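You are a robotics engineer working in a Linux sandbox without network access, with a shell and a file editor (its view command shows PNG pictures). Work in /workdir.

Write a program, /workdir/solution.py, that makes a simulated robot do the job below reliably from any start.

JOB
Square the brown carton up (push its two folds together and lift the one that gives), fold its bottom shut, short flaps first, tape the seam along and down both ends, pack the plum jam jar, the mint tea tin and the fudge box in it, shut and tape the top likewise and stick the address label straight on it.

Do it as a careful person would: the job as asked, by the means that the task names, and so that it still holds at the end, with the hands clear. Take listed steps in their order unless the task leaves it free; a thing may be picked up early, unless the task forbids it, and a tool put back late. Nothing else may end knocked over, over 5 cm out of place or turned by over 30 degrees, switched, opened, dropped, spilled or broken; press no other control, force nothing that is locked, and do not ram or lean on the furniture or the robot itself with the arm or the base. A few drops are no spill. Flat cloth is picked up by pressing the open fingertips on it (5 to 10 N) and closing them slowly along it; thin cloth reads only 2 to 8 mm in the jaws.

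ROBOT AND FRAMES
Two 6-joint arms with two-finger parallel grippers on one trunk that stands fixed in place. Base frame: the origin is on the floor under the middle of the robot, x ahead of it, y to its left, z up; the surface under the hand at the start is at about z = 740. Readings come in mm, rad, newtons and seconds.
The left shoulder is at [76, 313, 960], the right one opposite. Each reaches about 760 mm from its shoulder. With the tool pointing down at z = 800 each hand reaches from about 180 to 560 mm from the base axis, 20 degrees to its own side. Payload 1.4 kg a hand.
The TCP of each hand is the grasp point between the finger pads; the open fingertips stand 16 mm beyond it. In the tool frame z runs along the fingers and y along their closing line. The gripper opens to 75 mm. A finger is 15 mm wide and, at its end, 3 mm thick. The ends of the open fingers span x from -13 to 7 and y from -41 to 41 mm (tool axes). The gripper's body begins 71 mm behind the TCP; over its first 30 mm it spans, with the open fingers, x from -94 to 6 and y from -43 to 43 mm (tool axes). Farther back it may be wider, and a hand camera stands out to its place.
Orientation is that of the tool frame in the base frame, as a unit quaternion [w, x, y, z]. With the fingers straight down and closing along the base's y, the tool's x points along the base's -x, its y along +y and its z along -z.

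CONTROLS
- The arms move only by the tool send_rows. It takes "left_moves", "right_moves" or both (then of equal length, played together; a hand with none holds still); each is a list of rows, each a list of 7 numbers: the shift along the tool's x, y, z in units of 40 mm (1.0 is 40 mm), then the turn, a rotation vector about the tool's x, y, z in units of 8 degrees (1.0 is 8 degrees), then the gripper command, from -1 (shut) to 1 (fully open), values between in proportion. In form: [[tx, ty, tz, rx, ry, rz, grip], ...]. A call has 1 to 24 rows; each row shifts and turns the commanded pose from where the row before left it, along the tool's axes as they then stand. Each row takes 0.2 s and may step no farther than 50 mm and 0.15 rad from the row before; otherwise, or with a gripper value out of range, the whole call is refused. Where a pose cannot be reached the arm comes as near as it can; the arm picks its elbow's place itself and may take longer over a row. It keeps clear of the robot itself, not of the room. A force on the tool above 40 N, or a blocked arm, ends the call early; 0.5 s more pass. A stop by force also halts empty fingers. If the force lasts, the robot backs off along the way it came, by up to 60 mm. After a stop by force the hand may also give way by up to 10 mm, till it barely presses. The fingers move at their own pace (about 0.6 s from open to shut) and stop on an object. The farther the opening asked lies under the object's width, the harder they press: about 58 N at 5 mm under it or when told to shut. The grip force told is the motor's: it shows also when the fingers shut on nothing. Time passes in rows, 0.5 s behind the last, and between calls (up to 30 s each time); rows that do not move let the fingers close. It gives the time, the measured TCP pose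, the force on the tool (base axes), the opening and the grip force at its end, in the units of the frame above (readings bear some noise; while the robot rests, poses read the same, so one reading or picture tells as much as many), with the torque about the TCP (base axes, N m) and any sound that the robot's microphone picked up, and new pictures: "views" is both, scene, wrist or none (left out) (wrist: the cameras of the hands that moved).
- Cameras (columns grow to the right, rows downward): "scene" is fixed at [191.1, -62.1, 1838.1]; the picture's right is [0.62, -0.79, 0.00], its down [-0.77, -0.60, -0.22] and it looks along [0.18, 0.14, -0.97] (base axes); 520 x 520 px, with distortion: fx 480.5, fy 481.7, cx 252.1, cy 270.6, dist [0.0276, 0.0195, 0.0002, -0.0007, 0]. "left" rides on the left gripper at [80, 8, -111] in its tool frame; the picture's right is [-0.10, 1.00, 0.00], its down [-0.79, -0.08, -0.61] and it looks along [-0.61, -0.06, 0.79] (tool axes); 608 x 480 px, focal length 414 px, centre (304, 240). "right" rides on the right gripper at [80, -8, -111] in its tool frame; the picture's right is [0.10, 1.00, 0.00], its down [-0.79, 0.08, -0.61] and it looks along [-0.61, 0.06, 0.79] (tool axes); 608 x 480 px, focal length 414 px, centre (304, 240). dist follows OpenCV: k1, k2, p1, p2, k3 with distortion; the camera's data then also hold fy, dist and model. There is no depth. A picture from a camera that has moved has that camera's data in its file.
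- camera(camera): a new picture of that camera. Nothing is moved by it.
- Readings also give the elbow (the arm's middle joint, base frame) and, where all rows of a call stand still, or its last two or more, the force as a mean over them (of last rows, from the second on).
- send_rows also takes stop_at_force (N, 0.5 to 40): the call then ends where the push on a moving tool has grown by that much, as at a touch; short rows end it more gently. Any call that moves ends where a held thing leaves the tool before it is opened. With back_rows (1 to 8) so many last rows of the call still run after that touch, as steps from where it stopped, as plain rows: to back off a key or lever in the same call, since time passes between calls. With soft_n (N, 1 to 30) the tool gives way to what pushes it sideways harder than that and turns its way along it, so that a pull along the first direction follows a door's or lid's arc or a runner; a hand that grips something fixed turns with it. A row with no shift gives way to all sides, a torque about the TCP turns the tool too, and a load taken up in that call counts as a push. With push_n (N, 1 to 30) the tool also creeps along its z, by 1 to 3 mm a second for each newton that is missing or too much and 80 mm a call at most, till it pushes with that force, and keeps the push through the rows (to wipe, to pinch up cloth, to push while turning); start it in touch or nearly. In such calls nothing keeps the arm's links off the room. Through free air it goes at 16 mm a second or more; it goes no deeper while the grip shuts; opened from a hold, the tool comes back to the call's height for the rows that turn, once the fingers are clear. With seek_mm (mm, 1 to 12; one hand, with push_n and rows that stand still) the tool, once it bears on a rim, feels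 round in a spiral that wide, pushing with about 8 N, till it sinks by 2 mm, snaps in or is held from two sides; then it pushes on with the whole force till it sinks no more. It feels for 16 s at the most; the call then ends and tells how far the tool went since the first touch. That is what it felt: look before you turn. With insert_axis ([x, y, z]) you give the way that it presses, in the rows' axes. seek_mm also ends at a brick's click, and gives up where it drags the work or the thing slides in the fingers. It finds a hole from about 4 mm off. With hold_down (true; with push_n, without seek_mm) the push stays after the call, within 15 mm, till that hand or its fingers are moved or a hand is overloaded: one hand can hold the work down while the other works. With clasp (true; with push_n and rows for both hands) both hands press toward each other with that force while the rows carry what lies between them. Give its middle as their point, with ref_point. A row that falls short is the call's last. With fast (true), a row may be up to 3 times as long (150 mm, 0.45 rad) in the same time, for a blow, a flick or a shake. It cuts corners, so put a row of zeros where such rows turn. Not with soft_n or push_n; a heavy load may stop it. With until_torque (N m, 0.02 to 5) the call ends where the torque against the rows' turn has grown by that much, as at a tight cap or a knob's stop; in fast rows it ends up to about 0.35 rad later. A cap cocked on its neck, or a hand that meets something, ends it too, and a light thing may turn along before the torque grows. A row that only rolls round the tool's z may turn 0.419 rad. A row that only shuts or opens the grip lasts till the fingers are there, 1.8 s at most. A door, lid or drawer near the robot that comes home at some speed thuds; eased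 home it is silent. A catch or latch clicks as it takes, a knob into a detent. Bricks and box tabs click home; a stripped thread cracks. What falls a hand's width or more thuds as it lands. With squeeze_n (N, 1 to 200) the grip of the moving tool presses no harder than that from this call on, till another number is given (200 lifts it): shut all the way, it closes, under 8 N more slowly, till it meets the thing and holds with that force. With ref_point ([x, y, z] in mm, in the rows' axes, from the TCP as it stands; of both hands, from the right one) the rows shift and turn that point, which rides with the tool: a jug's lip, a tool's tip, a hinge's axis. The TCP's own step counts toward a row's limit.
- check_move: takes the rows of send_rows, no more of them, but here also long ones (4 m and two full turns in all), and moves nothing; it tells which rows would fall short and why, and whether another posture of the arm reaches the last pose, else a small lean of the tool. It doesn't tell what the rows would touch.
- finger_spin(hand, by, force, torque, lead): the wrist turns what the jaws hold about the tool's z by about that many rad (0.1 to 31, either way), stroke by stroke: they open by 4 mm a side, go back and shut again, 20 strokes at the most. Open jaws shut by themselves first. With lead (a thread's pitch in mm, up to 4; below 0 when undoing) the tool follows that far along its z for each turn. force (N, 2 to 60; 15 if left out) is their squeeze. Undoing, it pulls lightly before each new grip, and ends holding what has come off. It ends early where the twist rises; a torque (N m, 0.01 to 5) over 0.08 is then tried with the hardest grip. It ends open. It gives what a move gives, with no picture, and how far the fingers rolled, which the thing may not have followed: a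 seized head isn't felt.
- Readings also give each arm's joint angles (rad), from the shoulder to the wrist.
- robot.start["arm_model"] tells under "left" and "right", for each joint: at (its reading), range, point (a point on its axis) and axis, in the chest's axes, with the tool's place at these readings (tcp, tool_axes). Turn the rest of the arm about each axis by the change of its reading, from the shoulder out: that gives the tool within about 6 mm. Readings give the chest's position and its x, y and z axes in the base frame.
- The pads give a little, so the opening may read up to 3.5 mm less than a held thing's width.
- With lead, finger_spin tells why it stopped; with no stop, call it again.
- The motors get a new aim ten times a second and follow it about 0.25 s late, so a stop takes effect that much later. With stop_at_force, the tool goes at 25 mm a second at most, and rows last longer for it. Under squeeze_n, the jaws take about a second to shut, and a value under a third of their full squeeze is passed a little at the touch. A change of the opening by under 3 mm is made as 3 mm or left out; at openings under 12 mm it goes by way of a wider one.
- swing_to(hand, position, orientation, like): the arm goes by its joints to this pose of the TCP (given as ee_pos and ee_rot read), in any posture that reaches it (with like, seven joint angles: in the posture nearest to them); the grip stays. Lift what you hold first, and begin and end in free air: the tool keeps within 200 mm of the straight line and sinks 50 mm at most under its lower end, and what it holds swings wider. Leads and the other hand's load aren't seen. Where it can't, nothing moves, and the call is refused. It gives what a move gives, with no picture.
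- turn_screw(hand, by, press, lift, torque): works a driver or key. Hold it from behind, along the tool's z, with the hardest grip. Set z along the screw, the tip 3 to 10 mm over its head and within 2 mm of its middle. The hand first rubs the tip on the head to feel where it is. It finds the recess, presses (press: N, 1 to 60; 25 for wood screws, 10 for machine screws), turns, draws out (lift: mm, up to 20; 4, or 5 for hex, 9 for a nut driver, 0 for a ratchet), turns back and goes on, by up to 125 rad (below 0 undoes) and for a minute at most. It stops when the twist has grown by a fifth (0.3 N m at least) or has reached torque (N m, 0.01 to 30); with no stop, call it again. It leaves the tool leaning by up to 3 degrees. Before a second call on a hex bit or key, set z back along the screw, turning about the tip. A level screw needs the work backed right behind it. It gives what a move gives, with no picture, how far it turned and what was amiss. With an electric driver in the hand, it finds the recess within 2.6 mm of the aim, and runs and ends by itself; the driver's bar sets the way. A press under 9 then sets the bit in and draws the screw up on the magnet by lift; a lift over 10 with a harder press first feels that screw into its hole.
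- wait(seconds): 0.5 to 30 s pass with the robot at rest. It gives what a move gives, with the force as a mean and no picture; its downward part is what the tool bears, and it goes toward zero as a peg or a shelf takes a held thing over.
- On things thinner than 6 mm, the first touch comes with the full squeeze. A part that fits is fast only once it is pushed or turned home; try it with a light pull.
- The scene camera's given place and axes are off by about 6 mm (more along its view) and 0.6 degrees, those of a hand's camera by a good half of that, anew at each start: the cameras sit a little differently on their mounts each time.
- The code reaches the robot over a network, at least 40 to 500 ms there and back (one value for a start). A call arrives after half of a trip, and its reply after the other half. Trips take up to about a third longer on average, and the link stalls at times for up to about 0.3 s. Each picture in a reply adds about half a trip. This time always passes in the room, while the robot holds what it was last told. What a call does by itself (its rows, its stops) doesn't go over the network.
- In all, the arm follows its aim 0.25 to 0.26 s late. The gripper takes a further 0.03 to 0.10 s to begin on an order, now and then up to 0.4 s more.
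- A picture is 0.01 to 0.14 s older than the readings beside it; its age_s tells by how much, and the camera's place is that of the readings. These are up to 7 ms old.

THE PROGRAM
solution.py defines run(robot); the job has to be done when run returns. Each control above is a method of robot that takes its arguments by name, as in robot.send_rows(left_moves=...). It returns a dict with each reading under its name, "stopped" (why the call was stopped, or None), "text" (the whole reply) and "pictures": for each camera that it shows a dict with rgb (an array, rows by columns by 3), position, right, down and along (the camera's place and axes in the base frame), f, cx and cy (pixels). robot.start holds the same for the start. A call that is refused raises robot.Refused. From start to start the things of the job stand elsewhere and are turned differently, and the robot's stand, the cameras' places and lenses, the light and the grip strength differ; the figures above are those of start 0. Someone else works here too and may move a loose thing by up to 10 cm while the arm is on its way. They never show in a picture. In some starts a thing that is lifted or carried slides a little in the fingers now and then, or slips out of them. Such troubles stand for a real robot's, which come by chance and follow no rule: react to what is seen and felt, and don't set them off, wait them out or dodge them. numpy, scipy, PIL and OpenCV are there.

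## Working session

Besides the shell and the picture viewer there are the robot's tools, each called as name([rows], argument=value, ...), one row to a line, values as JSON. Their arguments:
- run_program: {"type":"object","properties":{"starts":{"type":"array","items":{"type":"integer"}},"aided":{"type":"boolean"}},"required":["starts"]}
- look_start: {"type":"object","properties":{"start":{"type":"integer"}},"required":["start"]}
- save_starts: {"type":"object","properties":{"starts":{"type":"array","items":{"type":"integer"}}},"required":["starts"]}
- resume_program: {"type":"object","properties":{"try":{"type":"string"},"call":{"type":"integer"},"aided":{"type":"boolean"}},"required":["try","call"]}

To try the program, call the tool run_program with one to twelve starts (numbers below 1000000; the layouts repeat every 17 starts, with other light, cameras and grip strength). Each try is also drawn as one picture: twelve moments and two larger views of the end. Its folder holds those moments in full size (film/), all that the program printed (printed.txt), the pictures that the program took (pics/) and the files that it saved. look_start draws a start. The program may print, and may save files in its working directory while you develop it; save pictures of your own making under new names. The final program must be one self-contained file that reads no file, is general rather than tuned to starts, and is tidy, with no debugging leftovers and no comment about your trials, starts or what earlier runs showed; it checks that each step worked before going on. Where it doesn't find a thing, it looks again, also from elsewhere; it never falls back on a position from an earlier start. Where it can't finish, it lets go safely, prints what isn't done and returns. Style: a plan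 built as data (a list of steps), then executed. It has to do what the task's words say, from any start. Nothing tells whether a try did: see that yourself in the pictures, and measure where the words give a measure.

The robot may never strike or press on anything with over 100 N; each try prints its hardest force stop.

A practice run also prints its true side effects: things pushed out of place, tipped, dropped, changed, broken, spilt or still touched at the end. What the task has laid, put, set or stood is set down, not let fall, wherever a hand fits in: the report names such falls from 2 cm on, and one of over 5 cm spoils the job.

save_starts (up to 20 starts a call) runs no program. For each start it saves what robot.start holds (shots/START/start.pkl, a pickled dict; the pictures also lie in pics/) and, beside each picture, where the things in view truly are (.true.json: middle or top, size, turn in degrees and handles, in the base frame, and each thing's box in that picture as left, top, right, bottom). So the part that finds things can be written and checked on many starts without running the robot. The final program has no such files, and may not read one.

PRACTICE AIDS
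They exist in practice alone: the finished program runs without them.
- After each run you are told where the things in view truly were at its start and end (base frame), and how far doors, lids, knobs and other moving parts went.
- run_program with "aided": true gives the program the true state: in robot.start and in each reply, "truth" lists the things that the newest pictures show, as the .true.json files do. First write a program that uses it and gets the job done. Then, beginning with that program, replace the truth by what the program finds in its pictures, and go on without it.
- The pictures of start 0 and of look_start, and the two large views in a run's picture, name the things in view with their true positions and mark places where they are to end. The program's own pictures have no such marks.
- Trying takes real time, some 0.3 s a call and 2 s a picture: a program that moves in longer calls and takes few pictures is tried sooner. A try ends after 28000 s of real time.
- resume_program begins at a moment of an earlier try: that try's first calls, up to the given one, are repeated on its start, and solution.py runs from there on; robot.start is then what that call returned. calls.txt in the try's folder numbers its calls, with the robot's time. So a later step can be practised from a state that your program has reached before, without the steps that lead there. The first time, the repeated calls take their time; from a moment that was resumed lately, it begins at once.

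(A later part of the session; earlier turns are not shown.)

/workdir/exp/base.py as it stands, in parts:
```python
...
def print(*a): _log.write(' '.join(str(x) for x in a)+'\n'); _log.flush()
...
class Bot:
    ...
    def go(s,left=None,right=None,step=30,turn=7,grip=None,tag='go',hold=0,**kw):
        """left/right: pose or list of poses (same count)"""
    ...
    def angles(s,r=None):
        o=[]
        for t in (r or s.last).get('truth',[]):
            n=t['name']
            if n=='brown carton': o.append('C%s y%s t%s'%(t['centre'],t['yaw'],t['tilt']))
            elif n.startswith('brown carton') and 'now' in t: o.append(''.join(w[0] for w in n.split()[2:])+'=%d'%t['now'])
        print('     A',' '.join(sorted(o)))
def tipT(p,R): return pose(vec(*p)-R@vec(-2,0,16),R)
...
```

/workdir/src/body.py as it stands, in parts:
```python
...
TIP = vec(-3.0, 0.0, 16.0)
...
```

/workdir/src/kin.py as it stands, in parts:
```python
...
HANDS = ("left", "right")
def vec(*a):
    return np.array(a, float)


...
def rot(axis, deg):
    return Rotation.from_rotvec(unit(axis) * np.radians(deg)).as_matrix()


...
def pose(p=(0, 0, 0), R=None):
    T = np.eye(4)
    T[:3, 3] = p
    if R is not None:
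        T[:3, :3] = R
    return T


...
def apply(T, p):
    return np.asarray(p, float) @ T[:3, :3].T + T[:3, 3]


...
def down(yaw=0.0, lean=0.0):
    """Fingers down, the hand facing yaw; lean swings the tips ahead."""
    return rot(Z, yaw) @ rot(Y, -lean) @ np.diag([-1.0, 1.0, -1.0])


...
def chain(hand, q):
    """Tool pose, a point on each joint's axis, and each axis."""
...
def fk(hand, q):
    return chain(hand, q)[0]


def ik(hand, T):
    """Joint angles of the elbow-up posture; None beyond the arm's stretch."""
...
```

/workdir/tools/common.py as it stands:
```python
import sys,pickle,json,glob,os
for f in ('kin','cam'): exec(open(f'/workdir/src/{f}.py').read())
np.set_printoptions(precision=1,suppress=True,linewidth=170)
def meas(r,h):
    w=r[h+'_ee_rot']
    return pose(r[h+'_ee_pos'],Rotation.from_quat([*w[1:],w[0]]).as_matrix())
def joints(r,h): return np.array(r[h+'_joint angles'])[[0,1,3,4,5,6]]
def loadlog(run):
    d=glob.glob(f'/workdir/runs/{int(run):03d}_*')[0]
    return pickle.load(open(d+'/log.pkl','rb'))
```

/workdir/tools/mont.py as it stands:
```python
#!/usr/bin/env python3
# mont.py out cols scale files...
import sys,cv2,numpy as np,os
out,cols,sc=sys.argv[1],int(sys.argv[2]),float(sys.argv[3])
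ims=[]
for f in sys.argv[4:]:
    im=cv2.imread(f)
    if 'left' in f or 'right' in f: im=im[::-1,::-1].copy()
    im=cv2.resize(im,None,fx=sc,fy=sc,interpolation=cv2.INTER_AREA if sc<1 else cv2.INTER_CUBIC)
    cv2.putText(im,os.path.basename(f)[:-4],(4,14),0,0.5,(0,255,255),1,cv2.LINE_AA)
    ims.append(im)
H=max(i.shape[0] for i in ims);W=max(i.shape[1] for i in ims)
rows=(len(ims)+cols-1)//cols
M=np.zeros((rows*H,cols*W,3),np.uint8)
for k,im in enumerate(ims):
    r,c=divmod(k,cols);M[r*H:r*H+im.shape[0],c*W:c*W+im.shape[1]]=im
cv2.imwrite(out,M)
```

resume_program(try="008_start10", call=6, aided=true)

```text
start 10: the program ran to its end; ended at 50 s after 15 calls; force stops 0; side effects: pk carton right is still touched; pk carton left is still touched; picture: runs/009_start10/film.png
truly, at the start (base frame, mm): brown carton middle [449.0, 54.0, 742.0], turned -93.0 degrees; plum jam jar middle [568.0, 406.0, 778.0], turned -66.0 degrees; brown carton inside top [404.0, 57.0, 818.0], turned -93.0 degrees; mint tea tin middle [611.0, 310.0, 779.0], turned -66.0 degrees; fudge box middle [513.0, 320.0, 764.0], turned -64.0 degrees; address label middle [485.0, -311.0, 815.0], turned -96.0 degrees; brown carton back bottom flap middle [352.0, -91.0, 751.0], turned to 0.0 degrees (shut 90.0, open 0.0); brown carton back wall middle [441.0, -95.0, 751.0], turned to 178.0 degrees (shut 90.0, open 0.0); brown carton front bottom flap middle [360.0, 59.0, 742.0], turned to 0.0 degrees (shut 90.0, open 0.0); brown carton left bottom flap middle [366.0, 94.0, 748.0], turned to 0.0 degrees (shut 90.0, open 0.0); brown carton left wall middle [451.0, 89.0, 748.0], turned to 2.0 degrees (shut 90.0, open 0.0); brown carton back top flap middle [530.0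, -100.0, 751.0], turned to 0.0 degrees (shut 90.0, open 0.0); brown carton front top flap middle [538.0, 50.0, 742.0], turned to 0.0 degrees (shut 90.0, open 0.0); brown carton left top flap middle [536.0, 85.0, 748.0], turned to 0.0 degrees (shut 90.0, open 0.0); label feeder middle [511.0, -314.0, 777.0], turned -96.0 degrees
truly, at the end (base frame, mm): brown carton middle [452.0, 35.0, 742.0], turned -90.0 degrees; plum jam jar middle [568.0, 406.0, 778.0], turned -66.0 degrees; mint tea tin middle [611.0, 310.0, 779.0], turned -66.0 degrees; fudge box middle [513.0, 320.0, 764.0], turned -64.0 degrees; address label middle [485.0, -311.0, 815.0], turned -96.0 degrees; brown carton left wall middle [451.0, 133.0, 818.0], turned to 79.6 degrees (shut 90.0, open 0.0); brown carton right wall middle [453.0, -91.0, 817.0], turned to 79.6 degrees (shut 90.0, open 0.0); brown carton right bottom flap middle [368.0, -91.0, 817.0], turned to -0.0 degrees (shut 90.0, open 0.0); brown carton left bottom flap middle [366.0, 132.0, 818.0], turned to 0.0 degrees (shut 90.0, open 0.0); brown carton left top flap middle [536.0, 134.0, 818.0], turned to 0.0 degrees (shut 90.0, open 0.0); brown carton back wall middle [452.0, 8.0, 893.0], turned to 100.4 degrees (shut 90.0, open 0.0); brown carton right top flap middle [538.0, -90.0, 817.0], turned to -0.0 degrees (shut 90.0, open 0.0); brown carton back bottom flap middle [363.0, 7.0, 893.0], turned to 0.0 degrees (shut 90.0, open 0.0); brown carton front bottom flap middle [363.0, 34.0, 743.0], turned to 1.2 degrees (shut 90.0, open 0.0); brown carton front top flap middle [541.0, 35.0, 742.0], turned to 0.3 degrees (shut 90.0, open 0.0); brown carton back top flap middle [541.0, 9.0, 893.0], turned to 0.0 degrees (shut 90.0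, open 0.0)
truly, parts that move: brown carton back bottom flap turns from 90 (shut) to 0 (open) degrees: 0 at the start, 0 to 0 on the way, 0 at the end; brown carton back wall turns from 90 (shut) to 0 (open) degrees: 178 at the start, 72.1 to 178 on the way, 100.4 at the end; brown carton front bottom flap turns from 90 (shut) to 0 (open) degrees: 0 at the start, 0 to 1.2 on the way, 1.2 at the end; brown carton left bottom flap turns from 90 (shut) to 0 (open) degrees: 0 at the start, 0 to 0 on the way, 0 at the end; brown carton left wall turns from 90 (shut) to 0 (open) degrees: 2 at the start, 2 to 107.9 on the way, 79.6 at the end; brown carton back top flap turns from 90 (shut) to 0 (open) degrees: 0 at the start, 0 to 0 on the way, 0 at the end; brown carton front top flap turns from 90 (shut) to 0 (open) degrees: 0 at the start, 0 to 0.3 on the way, 0.3 at the end; brown carton left top flap turns from 90 (shut) to 0 (open) degrees: 0 at the start, 0 to 0 on the way, 0 at the end
```

```bash
cd /workdir; R=$(tools/last); cat $R/out.txt | cut -c1-110
```

```text
7 go l t15 p [445.7 172.  743.2] e [ 1.5 23.2  1.7] [1.  0.7 2.7] F [-4.6 12.3  8.9] w 0.0  
7 go r t15 p [ 423.2 -203.7  762.6] e [ -2.1 -20.3   1.9] [-2.6  0.1 -2.2] F [-8.9 -8.1 12.7] w 0.0  
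     A C[449.0, 54.0, 742.0] y-93.0 t0 bbf=0 btf=0 bw=178 fbf=0 lbf=0 ltf=0 lw=2 rbf=0 rw=2
8 go r t17 p [ 423.6 -203.4  763.6] e [ -1.8 -21.6  -7.1] [-3.3  0.5 -2.5] F [-2.  -5.3  0.1] w 0.0  
     A C[449.0, 54.0, 742.0] y-93.0 t0 bbf=0 btf=0 bw=178 fbf=0 lbf=0 ltf=0 lw=2 rbf=0 rw=2
9 go r t18 p [ 418.2 -203.2  766.5] e [ -7.3 -23.  -12.2] [-3.9  1.7 -2.6] F [-0.2 -4.9 -2.7] w 0.0  
     A C[448.0, 53.0, 743.0] y-94.0 t0 bbf=0 btf=0 bw=178 fbf=0 lbf=0 ltf=0 lw=2 rbf=0 rw=2
10 go r t20 p [ 416.7 -202.5  772.8] e [ -8.8 -23.9 -13.9] [-4.1  2.  -2.8] F [-0.1 -4.4 -2.6] w 0.0  
     A C[447.0, 54.0, 744.0] y-94.0 t1 bbf=0 btf=0 bw=178 fbf=0 lbf=0 ltf=0 lw=2 rbf=0 rw=2
11 go r t22 p [ 416.8 -202.2  781.3] e [ -8.8 -25.2 -13.4] [-4.3  1.9 -2.7] F [ 0.  -5.3 -2.8] w 0.0  
     A C[447.0, 54.0, 747.0] y-94.0 t3 bbf=0 btf=0 bw=178 fbf=0 lbf=0 ltf=0 lw=2 rbf=0 rw=2
12 go r t24 p [ 421.1 -199.2  814.6] e [ -4.6 -22.9 -11.7] [-4.   1.3 -2.7] F [-1.  -4.6 -2.6] w 0.0  
     A C[448.0, 54.0, 757.0] y-93.0 t8 bbf=0 btf=0 bw=178 fbf=0 lbf=0 ltf=0 lw=2 rbf=0 rw=2
13 go r t26 p [ 423.9 -188.6  851.2] e [ -3.3 -42.1 -14.3] [-7.9  1.4 -5. ] F [ 0.1 -9.9  0. ] w 0.0  
     A C[449.0, 57.0, 767.0] y-93.0 t13 bbf=0 btf=0 bw=178 fbf=0 ftf=0 lbf=0 ltf=0 lw=2 rbf=0 rw=2
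14 go r t29 p [ 434.5 -172.4  886. ] e [  4.4 -80.6  -8.7] [-14.9  -0.2  -9.5] F [ -1.5 -16.3   4.2] w 0.0  
     A C[453.0, 60.0, 778.0] y-91.0 t19 bbf=0 btf=0 bw=178 fbf=0 ftf=0 lbf=0 ltf=0 lw=2 rbf=0 rw=2
15 go r t31 p [ 450.8 -159.2  906.5] e [  18.  -118.6    6.8] [-21.2  -3.5 -13.7] F [ -1.5 -24.1   8.2] w 0.0 
     A C[458.0, 63.0, 784.0] y-88.0 t23 bbf=0 btf=0 bw=177 fbf=0 ftf=0 lbf=0 ltf=0 lw=2 rbf=0 rw=2
16 go r t33 p [441.2 -26.1 895.1] e [  6.4 -24.3   2.4] [-4.3 -1.9 -3.1] F [-1.7 -4.8  0.4] w 0.0  
     A C[458.0, 42.0, 744.0] y-88.0 t1 bbf=0 btf=0 bw=72 fbf=1 ftf=0 lbf=0 ltf=0 lw=107 rbf=0 rtf=0 rw=107
17 go r t35 p [440.5 -42.3 892.4] e [  5.7 -10.5  -0.3] [-1.9 -0.6 -2.1] F [ 3.   0.4 -0.2] w 0.0  
     A C[458.0, 41.0, 742.0] y-87.0 t0 bbf=0 btf=0 bw=78 fbf=1 ftf=0 lbf=0 ltf=0 lw=101 rbf=0 rtf=0 rw=101
18 go r t37 p [432.4 -75.1 889.2] e [-2.4 -3.3 -3.5] [-0.9  0.6 -0.7] F [2.2 2.3 0.4] w 0.0  
     A C[452.0, 36.0, 742.0] y-89.0 t0 bbf=0 btf=0 bw=89 fbf=1 lbf=0 ltf=0 lw=90 rbf=0 rtf=0 rw=90
19 go r t39 p [ 433.1 -104.6  888.7] e [-1.7 -2.8 -4. ] [-0.8  0.9 -0.6] F [ 4.2  1.9 -0.2] w 0.0  
     A C[452.0, 35.0, 742.0] y-89.0 t0 bbf=0 btf=0 bw=100 fbf=1 ftf=0 lbf=0 ltf=0 lw=79 rbf=0 rtf=0 rw=79
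     A C[452.0, 35.0, 742.0] y-90.0 t0 bbf=0 btf=0 bw=100 fbf=1 ftf=0 lbf=0 ltf=0 lw=79 rbf=0 rtf=0 rw=79
```

```bash
cd /workdir; cat > /tmp/a.py <<'EOF'
exec(open('/workdir/tools/common.py').read())
np.set_printoptions(precision=2)
rows=[]
for run in (9,4,7):
  for e in loadlog(run):
    r=e['r']
    if 'left_ee_pos' not in r or r['stopped']: continue
    for h in HANDS:
        qc=ik(h,e['cmd'][h])
        if qc is None: continue
        q=joints(r,h);T,p,a=chain(h,q)
        F=np.array(r.get(h+'_mean force',r[h+'_contact_force']));M=np.array(r[h+'_moment'])
        tau=np.einsum('ij,ij->i',a,np.cross((T[:3,3]-p)/1000,F)+M)
        d=q-qc
        if np.abs(d).max()>0.6 or (run==4 and h=='left'): continue
        rows.append((d,tau))
        if run==9 and h=='right' and 5<e['n']<17: print(e['n'],np.degrees(d),tau,F,M)
D=np.array([x[0] for x in rows]);Tq=np.array([x[1] for x in rows])
for j in range(6):
    k=np.polyfit(D[:,j],Tq[:,j],1);print(j,k,np.std(Tq[:,j]-np.polyval(k,D[:,j])), np.degrees(np.percentile(D[:,j],[10,50,90])))
EOF
python3 /tmp/a.py
```

```text
6 [-0.85 -0.56  0.83 -0.22  0.4  -0.6 ] [-0.7  -0.14  0.78  0.31  0.24 -0.14] [-2.52 -2.74  1.82] [ 0.02 -0.08  0.06]
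7 [-1.74 -1.61  1.2   1.16  2.22 -1.28] [-1.9  -2.21  1.71  0.77  0.67 -0.26] [-9.03 -7.78 12.27] [-0.03  0.07  0.05]
8 [-1.74  0.39  0.83  0.01  2.83 -1.38] [-1.75  0.37  1.23  0.57  0.72 -0.25] [-2.13 -5.5   0.61] [ 0.04 -0.05  0.05]
9 [-1.62  0.77  1.02  0.76  3.16 -1.42] [-1.57  1.2   0.95  0.43  0.77 -0.24] [ 0.49 -4.25 -3.3 ] [-0.03 -0.07  0.  ]
10 [-1.62  0.88  1.34  0.7   3.37 -1.35] [-1.85  1.15  0.94  0.41  0.86 -0.22] [ 0.68 -4.94 -3.19] [ 0.02 -0.06 -0.02]
11 [-1.67  0.64  1.38  1.03  3.47 -1.56] [-1.78  1.38  1.41  0.64  0.82 -0.26] [-0.2  -5.09 -3.36] [ 0.01 -0.05  0.02]
12 [-1.5   0.66  1.03  0.73  3.51 -1.31] [-1.61  1.14  1.39  0.6   0.76 -0.3 ] [-0.56 -4.77 -2.77] [-0.03 -0.1   0.06]
13 [-2.41  0.3   1.28  2.33  7.01 -2.43] [-3.14  0.93  1.85  0.96  1.36 -0.43] [-1.02 -9.05 -1.51] [ 0.01 -0.03  0.04]
14 [-4.36 -1.14  1.54  5.17 13.68 -4.42] [-6.18 -0.35  2.3   1.83  2.71 -0.86] [ -2.58 -17.53   3.  ] [-0.04  0.04  0.06]
15 [-6.45 -2.89  1.51  7.71 20.14 -6.52] [-9.31 -2.43  1.71  2.22  4.02 -1.24] [ -2.17 -25.02   8.22] [0.06 0.06 0.16]
16 [-1.   -1.31  1.13  1.1   4.89 -1.2 ] [-1.66  0.13  1.83  1.3   0.77 -0.32] [-3.25 -6.58  0.62] [-0.09 -0.11 -0.04]
0 [72.3  -0.15] 0.46294959860557633 [-2.98 -0.11  0.27]
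1 [43.45 -0.14] 0.8153426950690396 [-1.39  0.17  0.7 ]
2 [76.9  -0.29] 0.5885912509977925 [-0.5   0.19  1.24]
3 [15.33 -0.13] 0.6899834385168796 [-0.76  0.46  1.92]
4 [10.76  0.11] 0.2146383844651439 [-0.33  0.58  3.  ]
5 [10.47 -0.04] 0.10624266302556126 [-1.29 -0.2   0.32]
```

```bash
cd /workdir; cat >> src/kin.py <<'EOF'


STIFFNESS = vec(80, 80, 80, 10, 10, 10)


def torques(hand, q, force, point):
    _, p, a = chain(hand, q)
    return np.einsum("ij,ij->i", a, np.cross((point - p) / 1000.0, force))


def loaded(hand, T, force, point):
    """The command with which the soft arm stands at T while it exerts force at point."""
    q = ik(hand, T)
    return fk(hand, q + torques(hand, q, force, point) / STIFFNESS)
EOF
cat > exp/e5.py <<'EOF'
RESUME=('008_start10',6)
F=pose((449,54,0),rot(Z,-3))   # front wall centre; y along the wall
RL=rot(X,-35)@down(0,30); RR=rot(X,12)@down(10,38)
yA=112; yB=-263
def P(h,y,z,f,R):
    T=F@tipT((0,y,z),R); return loaded(h,T,F[:3,:3]@vec(*f),apply(T,TIP))
def wall(B):
    for t in B.last['truth']:
        if t['name'] in('brown carton left wall','brown carton right wall'): return t['now']
    return 0
def main(B):
    zl,zr=733,752
    for f in (8,12,16,20,24,28,32):
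        B.go(left=P('left',yA,zl,(0,-f,-2),RL),right=P('right',yB+7,zr+4,(0,f,0),RR),step=4,views='wrist',hold=2)
        B.angles()
        if wall(B)>5: break
EOF
tools/b exp/e5.py
```

```text
built
```

resume_program(try="008_start10", call=6, aided=true)

```text
start 10: the program ran to its end; ended at 29 s after 7 calls; force stops 0; side effects: pk carton is still touched; pk carton right is still touched; pk carton back is still touched; picture: runs/010_start10/film.png
truly, at the start (base frame, mm): brown carton middle [449.0, 54.0, 742.0], turned -93.0 degrees; plum jam jar middle [568.0, 406.0, 778.0], turned -66.0 degrees; brown carton inside top [404.0, 57.0, 818.0], turned -93.0 degrees; mint tea tin middle [611.0, 310.0, 779.0], turned -66.0 degrees; fudge box middle [513.0, 320.0, 764.0], turned -64.0 degrees; address label middle [485.0, -311.0, 815.0], turned -96.0 degrees; brown carton back bottom flap middle [352.0, -91.0, 751.0], turned to 0.0 degrees (shut 90.0, open 0.0); brown carton back wall middle [441.0, -95.0, 751.0], turned to 178.0 degrees (shut 90.0, open 0.0); brown carton front bottom flap middle [360.0, 59.0, 742.0], turned to 0.0 degrees (shut 90.0, open 0.0); brown carton left bottom flap middle [366.0, 94.0, 748.0], turned to 0.0 degrees (shut 90.0, open 0.0); brown carton left wall middle [451.0, 89.0, 748.0], turned to 2.0 degrees (shut 90.0, open 0.0); brown carton back top flap middle [530.0, -100.0, 751.0], turned to 0.0 degrees (shut 90.0, open 0.0); brown carton front top flap middle [538.0, 50.0, 742.0], turned to 0.0 degrees (shut 90.0, open 0.0); brown carton left top flap middle [536.0, 85.0, 748.0], turned to 0.0 degrees (shut 90.0, open 0.0); label feeder middle [511.0, -314.0, 777.0], turned -96.0 degrees
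truly, at the end (base frame, mm): brown carton middle [449.0, 54.0, 742.0], turned -93.0 degrees; plum jam jar middle [568.0, 406.0, 778.0], turned -66.0 degrees; brown carton inside top [404.0, 56.0, 819.0], turned -93.0 degrees; mint tea tin middle [611.0, 310.0, 779.0], turned -66.0 degrees; fudge box middle [513.0, 320.0, 764.0], turned -64.0 degrees; address label middle [485.0, -311.0, 815.0], turned -96.0 degrees; brown carton right wall middle [438.0, -131.0, 745.0], turned to 2.0 degrees (shut 90.0, open 0.0); brown carton left wall middle [451.0, 89.0, 748.0], turned to 2.0 degrees (shut 90.0, open 0.0); brown carton right bottom flap middle [353.0, -126.0, 744.0], turned to 0.1 degrees (shut 90.0, open 0.0); brown carton left bottom flap middle [366.0, 94.0, 748.0], turned to 0.0 degrees (shut 90.0, open 0.0); brown carton back wall middle [440.0, -96.0, 751.0], turned to 178.0 degrees (shut 90.0, open 0.0); brown carton left top flap middle [536.0, 84.0, 749.0], turned to 0.0 degrees (shut 90.0, open 0.0); brown carton back bottom flap middle [351.0, -91.0, 751.0], turned to 0.0 degrees (shut 90.0, open 0.0); label feeder middle [511.0, -314.0, 777.0], turned -96.0 degrees; brown carton front bottom flap middle [360.0, 59.0, 742.0], turned to 0.2 degrees (shut 90.0, open 0.0); brown carton back top flap middle [529.0, -101.0, 751.0], turned to 0.0 degrees (shut 90.0, open 0.0)
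truly, parts that move: brown carton back bottom flap turns from 90 (shut) to 0 (open) degrees: 0 at the start, 0 to 0 on the way, 0 at the end; brown carton back wall turns from 90 (shut) to 0 (open) degrees: 178 at the start, 177.8 to 178 on the way, 178 at the end; brown carton front bottom flap turns from 90 (shut) to 0 (open) degrees: 0 at the start, 0 to 0.2 on the way, 0.2 at the end; brown carton left bottom flap turns from 90 (shut) to 0 (open) degrees: 0 at the start, 0 to 0 on the way, 0 at the end; brown carton left wall turns from 90 (shut) to 0 (open) degrees: 2 at the start, 2 to 2.2 on the way, 2 at the end; brown carton back top flap turns from 90 (shut) to 0 (open) degrees: 0 at the start, 0 to 0 on the way, 0 at the end; brown carton front top flap turns from 90 (shut) to 0 (open) degrees: 0 at the start, 0 to 0 on the way, 0 at the end; brown carton left top flap turns from 90 (shut) to 0 (open) degrees: 0 at the start, 0 to 0 on the way, 0 at the end
```

```bash
cd /workdir; R=$(tools/last); cat $R/out.txt | cut -c1-110;  tools/mont.py pics/m.png 4 0.7 $(ls $R/pics/*_{left,right}.png | sort| tail -n 8 )
```

```text
7 go l t16 p [444.5 172.3 743.9] e [18.7 27.  -3.4] [ 5.2 -2.9  5. ] F [2.2 7.4 1.3] w 0.0  
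7 go r t16 p [ 422.4 -203.6  765.1] e [ -2.4 -36.6 -15.3] [-7.4  1.3 -6.1] F [-0.4 -5.3 -0.6] w 0.0  
     A C[449.0, 54.0, 742.0] y-93.0 t0 bbf=0 btf=0 bw=178 fbf=0 lbf=0 ltf=0 lw=2 rbf=0 rw=2
8 go l t18 p [444.1 171.2 744. ] e [25.6 40.6 -9.8] [ 8.1 -3.7  7.2] F [-0.9 10.1  3. ] w 0.0  
8 go r t18 p [ 422.5 -202.3  765.5] e [ -0.6 -53.9 -22.7] [-10.6   1.9  -9. ] F [-0.1 -9.6 -0.5] w 0.0  
     A C[449.0, 54.0, 742.0] y-93.0 t0 bbf=0 btf=0 bw=178 fbf=0 lbf=0 ltf=0 lw=2 rbf=0 rw=2
9 go l t20 p [444.  170.2 744.4] e [ 33.5  53.5 -16.2] [11.  -4.4  9.6] F [ 0.2 14.5  3.4] w 0.0  
9 go r t20 p [ 422.9 -200.9  766.2] e [  2.7 -70.6 -30.4] [-14.    2.2 -12.1] F [  0.  -14.3  -0.5] w 0.0  
     A C[449.0, 54.0, 742.0] y-93.0 t0 bbf=0 btf=0 bw=178 fbf=0 lbf=0 ltf=0 lw=2 rbf=0 rw=2
10 go l t22 p [443.6 169.4 744.8] e [ 41.7  65.9 -23. ] [14.  -5.4 12. ] F [-1.6 17.4  3.8] w 0.0  
10 go r t22 p [ 423.4 -199.5  766.7] e [  7.5 -86.6 -38.7] [-17.3   2.1 -15.2] F [ -0.1 -17.   -1.8] w 0.0  
     A C[449.0, 54.0, 742.0] y-93.0 t0 bbf=0 btf=0 bw=178 fbf=0 lbf=0 ltf=0 lw=2 rbf=0 rw=2
11 go l t25 p [443.1 168.6 745.1] e [ 50.4  77.4 -30.2] [16.8 -6.3 14.5] F [ 1.2 21.6  2.8] w 0.0  
11 go r t25 p [ 423.7 -198.2  767.3] e [  13.3 -101.9  -47.4] [-20.4   2.1 -18.6] F [ -1.  -21.1  -0.9] w 0.0 
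     A C[449.0, 54.0, 742.0] y-93.0 t0 bbf=0 btf=0 bw=177 fbf=0 lbf=0 ltf=0 lw=2 rbf=0 rw=2
12 go l t27 p [442.9 167.6 745.3] e [ 59.8  87.9 -37.8] [19.5 -7.4 17.1] F [-0.7 25.5  3.1] w 0.0  
12 go r t27 p [ 424.3 -196.8  767.9] e [  20.6 -116.3  -56.3] [-23.5   2.  -22. ] F [ -1.6 -24.2  -1.2] w 0.0 
     A C[449.0, 54.0, 742.0] y-93.0 t0 bbf=0 btf=0 bw=177 fbf=0 lbf=0 ltf=0 lw=2 rbf=0 rw=2
13 go l t29 p [445.9 172.4 743.4] e [ 72.9 103.2 -47.7] [24.4 -9.4 21. ] F [-0.7  1.4  2.6] w 0.0 stopped in r
13 go r t29 p [ 420.1 -205.1  763.5] e [  24.3 -139.3  -70.5] [-30.4   2.  -26.3] F [-4.2 -1.2  4.3] w 0.0 sto
     A C[449.0, 54.0, 742.0] y-93.0 t0 bbf=0 btf=0 bw=178 fbf=0 lbf=0 ltf=0 lw=2 rbf=0 rw=2
```

View /workdir/pics/m.png

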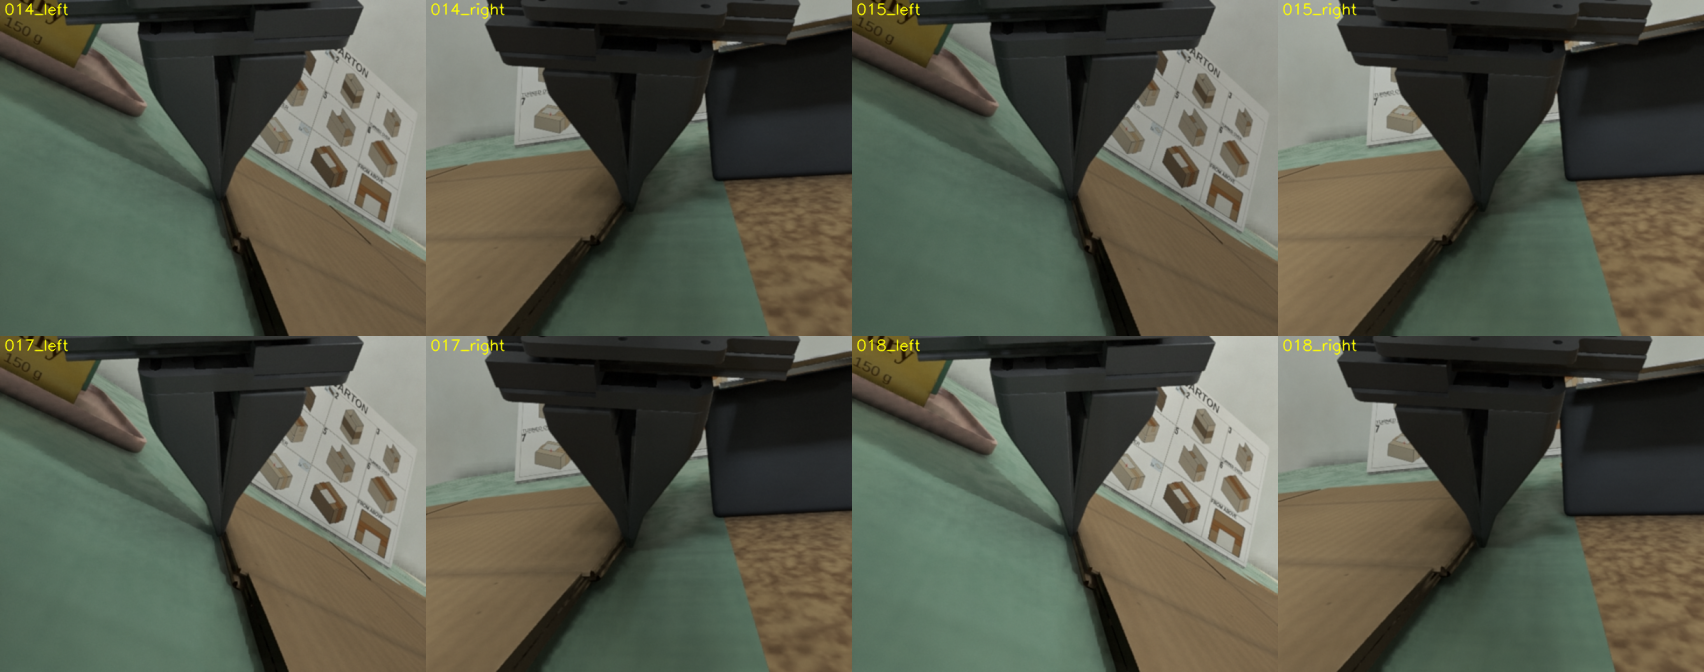

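```bash
cd /workdir; ls; ls runs; cat src/kin.py; cat src/cam.py; cat src/body.py
```

```text
__pycache__
exp
pics
runs
shots
solution.py
src
start0
tools
002_start16
003_start16
004_start4
005_start5
006_start5
007_start0
008_start10
009_start10
010_start10
import time

import cv2
import numpy as np
from scipy.optimize import least_squares
from scipy.spatial.transform import Rotation

# ---------------------------------------------------------------- geometry

X, Y, Z = np.eye(3)
HANDS = ("left", "right")


def vec(*a):
    return np.array(a, float)


def unit(v):
    v = np.asarray(v, float)
    return v / np.linalg.norm(v)


def rot(axis, deg):
    return Rotation.from_rotvec(unit(axis) * np.radians(deg)).as_matrix()


def rotvec(R):
    return Rotation.from_matrix(R).as_rotvec()


def from_rotvec(v):
    return Rotation.from_rotvec(v).as_matrix()


def wrap(deg, period=360.0):
    return (deg + period / 2) % period - period / 2


def pose(p=(0, 0, 0), R=None):
    T = np.eye(4)
    T[:3, 3] = p
    if R is not None:
        T[:3, :3] = R
    return T


def inv(T):
    return pose(-T[:3, :3].T @ T[:3, 3], T[:3, :3].T)


def apply(T, p):
    return np.asarray(p, float) @ T[:3, :3].T + T[:3, 3]


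def shifted(T, d):
    return pose(T[:3, 3] + d, T[:3, :3])


def turned(T, axis, deg, about):
    R = rot(axis, deg)
    return pose(R @ (T[:3, 3] - about) + about, R @ T[:3, :3])


def blend(A, B, s):
    return pose(A[:3, 3] * (1 - s) + B[:3, 3] * s,
                A[:3, :3] @ from_rotvec(s * rotvec(A[:3, :3].T @ B[:3, :3])))


def gap(A, B):
    """Distance (mm) and angle (degrees) between two poses."""
    return (np.linalg.norm(A[:3, 3] - B[:3, 3]),
            np.degrees(np.linalg.norm(rotvec(A[:3, :3].T @ B[:3, :3]))))


def axes_zx(z, x):
    z = unit(z)
    x = unit(x - z * np.dot(x, z))
    return np.column_stack([x, np.cross(z, x), z])


def axes_zy(z, y):
    z = unit(z)
    y = unit(y - z * np.dot(y, z))
    return np.column_stack([np.cross(y, z), y, z])


def down(yaw=0.0, lean=0.0):
    """Fingers down, the hand facing yaw; lean swings the tips ahead."""
    return rot(Z, yaw) @ rot(Y, -lean) @ np.diag([-1.0, 1.0, -1.0])


# ---------------------------------------------------------------- arm model

SIDE = {"left": -1.0, "right": 1.0}
LOW = vec(-2.583, -1.536, 0.035, -1.536, 0.035, -2.059)
HIGH = vec(3.019, 2.059, 3.054, 1.536, 3.107, 2.059)
UPPER, FORE, FORE_UP, WRIST, REACH, CRANK = 264.0, 245.0, 60.0, 74.0, 166.3, 44.0
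TOOL_AT_ZERO = np.column_stack([-Z, Y, X])


def arm_base(hand):
    return vec(60.0, -300.0 * SIDE[hand], 960.0)


def _rx(a):
    c, s = np.cos(a), np.sin(a)
    return np.array([[1, 0, 0], [0, c, -s], [0, s, c]])


def _ry(a):
    c, s = np.cos(a), np.sin(a)
    return np.array([[c, 0, s], [0, 1, 0], [-s, 0, c]])


def _rz(a):
    c, s = np.cos(a), np.sin(a)
    return np.array([[c, -s, 0], [s, c, 0], [0, 0, 1]])


def chain(hand, q):
    """Tool pose, a point on each joint's axis, and each axis."""
    s = SIDE[hand]
    R1 = _rz(s * q[0])
    shoulder = arm_base(hand) + R1 @ (20.0 * X)
    elbow = shoulder + R1 @ _ry(q[1]) @ (UPPER * Z)
    pitch = q[1] + q[2] - np.pi / 2
    wrist = elbow + R1 @ _ry(pitch) @ vec(FORE, 0, FORE_UP)
    R4 = R1 @ _ry(pitch + q[3])
    centre = wrist + R4 @ (WRIST * X)
    R = R4 @ _rz(-s * (q[4] - np.pi / 2)) @ _rx(s * q[5]) @ TOOL_AT_ZERO
    T = pose(centre + R @ vec(CRANK, 0, REACH), R)
    across = R1[:, 1]
    return (T, np.array([arm_base(hand), shoulder, elbow, wrist, centre, centre]),
            np.array([s * Z, across, across, across, -s * R4[:, 2], s * R[:, 2]]))


def fk(hand, q):
    return chain(hand, q)[0]


def ik(hand, T):
    """Joint angles of the elbow-up posture; None beyond the arm's stretch."""
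    s = SIDE[hand]
    w = T[:3, 3] - T[:3, :3] @ vec(CRANK, 0, REACH) - arm_base(hand)
    a = np.arctan2(w[1], w[0])
    M = _rz(-a) @ T[:3, :3] @ TOOL_AT_ZERO.T
    pitch = np.arctan2(-M[2, 0], M[0, 0])
    pitch += 2 * np.pi * (pitch < -np.pi / 2)
    r = np.hypot(w[0], w[1]) - 20.0 - WRIST * np.cos(pitch)
    h = w[2] + WRIST * np.sin(pitch)
    d, fore = np.hypot(r, h), np.hypot(FORE, FORE_UP)
    if not abs(UPPER - fore) < d < UPPER + fore:
        return None
    q2 = np.arctan2(r, h) - np.arccos((UPPER**2 + d * d - fore**2) / (2 * UPPER * d))
    q3 = np.pi - np.arccos((UPPER**2 + fore**2 - d * d) / (2 * UPPER * fore)) + np.arctan2(FORE_UP, FORE)
    return vec(s * a, q2, q3, pitch - q2 - q3 + np.pi / 2,
               np.pi / 2 - s * np.arcsin(np.clip(M[1, 0], -1, 1)), s * np.arctan2(-M[1, 2], M[1, 1]))


def margin(hand, T):
    """How far (rad) the pose lies inside the joints' ranges and the arm's stretch."""
    q = ik(hand, T)
    if q is None:
        return -1.0
    return min(np.min(q - LOW), np.min(HIGH - q), q[2] - 0.45)


STIFFNESS = vec(80, 80, 80, 10, 10, 10)


def torques(hand, q, force, point):
    _, p, a = chain(hand, q)
    return np.einsum("ij,ij->i", a, np.cross((point - p) / 1000.0, force))


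def loaded(hand, T, force, point):
    """The command with which the soft arm stands at T while it exerts force at point."""
    q = ik(hand, T)
    return fk(hand, q + torques(hand, q, force, point) / STIFFNESS)

# ---------------------------------------------------------------- cameras


class View:
    """One picture with the camera that took it."""

    def __init__(self, pic):
        self.rgb = np.asarray(pic["rgb"])
        self.K = np.array([[pic["f"], 0, pic["cx"]], [0, pic.get("fy", pic["f"]), pic["cy"]], [0, 0, 1.0]])
        self.dist = np.array(pic.get("dist", np.zeros(5)), float)
        u, _, vt = np.linalg.svd(np.column_stack([pic["right"], pic["down"], pic["along"]]))
        self.T = pose(pic["position"], u @ vt)

    def project(self, pts):
        c = apply(inv(self.T), pts)
        z = np.maximum(c[..., 2], 1.0)
        x, y = c[..., 0] / z, c[..., 1] / z
        k1, k2, p1, p2, k3 = self.dist
        r2 = np.minimum(x * x + y * y, 1.5)
        g = 1 + r2 * (k1 + r2 * (k2 + r2 * k3))
        xd = x * g + 2 * p1 * x * y + p2 * (r2 + 2 * x * x)
        yd = y * g + p1 * (r2 + 2 * y * y) + 2 * p2 * x * y
        return np.stack([self.K[0, 0] * xd + self.K[0, 2] - 0.5, self.K[1, 1] * yd + self.K[1, 2] - 0.5], -1)

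    def rays(self, px):
        px = np.asarray(px, float)
        n = cv2.undistortPoints((px + 0.5).reshape(-1, 1, 2), self.K, self.dist).reshape(px.shape)
        return np.concatenate([n, np.ones(px.shape[:-1] + (1,))], -1) @ self.T[:3, :3].T

    def on_level(self, px, z):
        d = self.rays(px)
        return self.T[:3, 3] + d * ((z - self.T[2, 3]) / d[..., 2])[..., None]

    def sample(self, pts, img=None, border=0):
        px = self.project(pts).astype(np.float32)
        return cv2.remap(self.rgb if img is None else img, px[..., 0], px[..., 1], cv2.INTER_LINEAR,
                         borderValue=border)

# ---------------------------------------------------------------- shapes and clearance

TABLE = 740.0
TIP = vec(-3.0, 0.0, 16.0)
FINGER = np.array([  # x, y beyond the pad, z, radius
    [-8, 1.5, 13, 3], [1, 1.5, 13, 3], [-15, 3, 4, 4], [-7, 3, 4, 4], [0, 3, 4, 4], [-22, 5, -7, 6],
    [-12, 5, -7, 6], [-2, 5, -7, 6], [-33, 8, -21, 8], [-18, 8, -21, 8], [-4, 8, -21, 8], [-50, 10, -37, 10],
    [-28, 10, -37, 10], [-6, 10, -37, 10], [-86, 12, -54, 13], [-60, 12, -54, 13], [-34, 12, -54, 13],
    [-8, 12, -54, 13]], float)
PALM = np.array([[x, y, -72, 15] for x in (-83, -46, -9) for y in (-31, 0, 31)]
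                + [[-84, 0, -94, 16], [-44, 0, -105, 31], [-44, 0, -135, 31], [-44, 0, -168, 31]]
                + [[x, 0, -118, 7] for x in (0, 20, 40, 60)] + [[86, 0, -115, 22]], float)


def hand_balls(opening):
    a, b = FINGER.copy(), FINGER.copy()
    a[:, 1] += opening / 2
    b[:, 1] = -a[:, 1]
    return np.vstack([a, b, PALM])


def placed(T, balls):
    return np.column_stack([apply(T, balls[:, :3]), balls[:, 3]])


def arm_balls(hand, q):
    """Spheres round the wrist, the forearm and the upper arm."""
    _, p, a = chain(hand, q)
    ahead = -SIDE[hand] * a[4]
    pts = [p[4] + ahead * 50, p[4] + ahead * 72, (p[3] + p[4]) / 2, p[3] + a[3] * 15, p[3] - a[3] * 15]
    pts += [p[3] + (p[2] - p[3]) * s for s in (0.15, 0.32, 0.5, 0.7, 0.85, 1.0)]
    pts += [p[2] + (p[1] - p[2]) * s for s in (0.25, 0.5)]
    return np.column_stack([pts, [38, 36, 30, 36, 36, 32, 32, 34, 38, 42, 48, 40, 40]])


class Box:
    def __init__(self, T, size):
        self.T, self.half = T, np.asarray(size, float) / 2

    def distance(self, balls):
        d = np.abs((balls[..., :3] - self.T[:3, 3]) @ self.T[:3, :3]) - self.half
        return np.linalg.norm(np.maximum(d, 0), axis=-1) + np.minimum(d.max(-1), 0) - balls[..., 3]


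def standing(xy, yaw, size, foot=TABLE):
    return Box(pose((xy[0], xy[1], foot + size[2] / 2), rot(Z, yaw)), size)


CHEST = Box(pose((59, 0, 860)), (238, 840, 72))


def clearance(balls, boxes):
    return min([b.distance(balls).min() for b in boxes], default=999.0)


def apart(a, b):
    return (np.linalg.norm(a[:, None, :3] - b[None, :, :3], axis=2) - a[:, None, 3] - b[None, :, 3]).min()


def body(hand, T, opening=0.0):
    """Spheres of a hand and its arm; None where the pose is beyond reach."""
    q = ik(hand, T)
    return None if q is None else np.vstack([placed(T, hand_balls(opening)), arm_balls(hand, q)])
```

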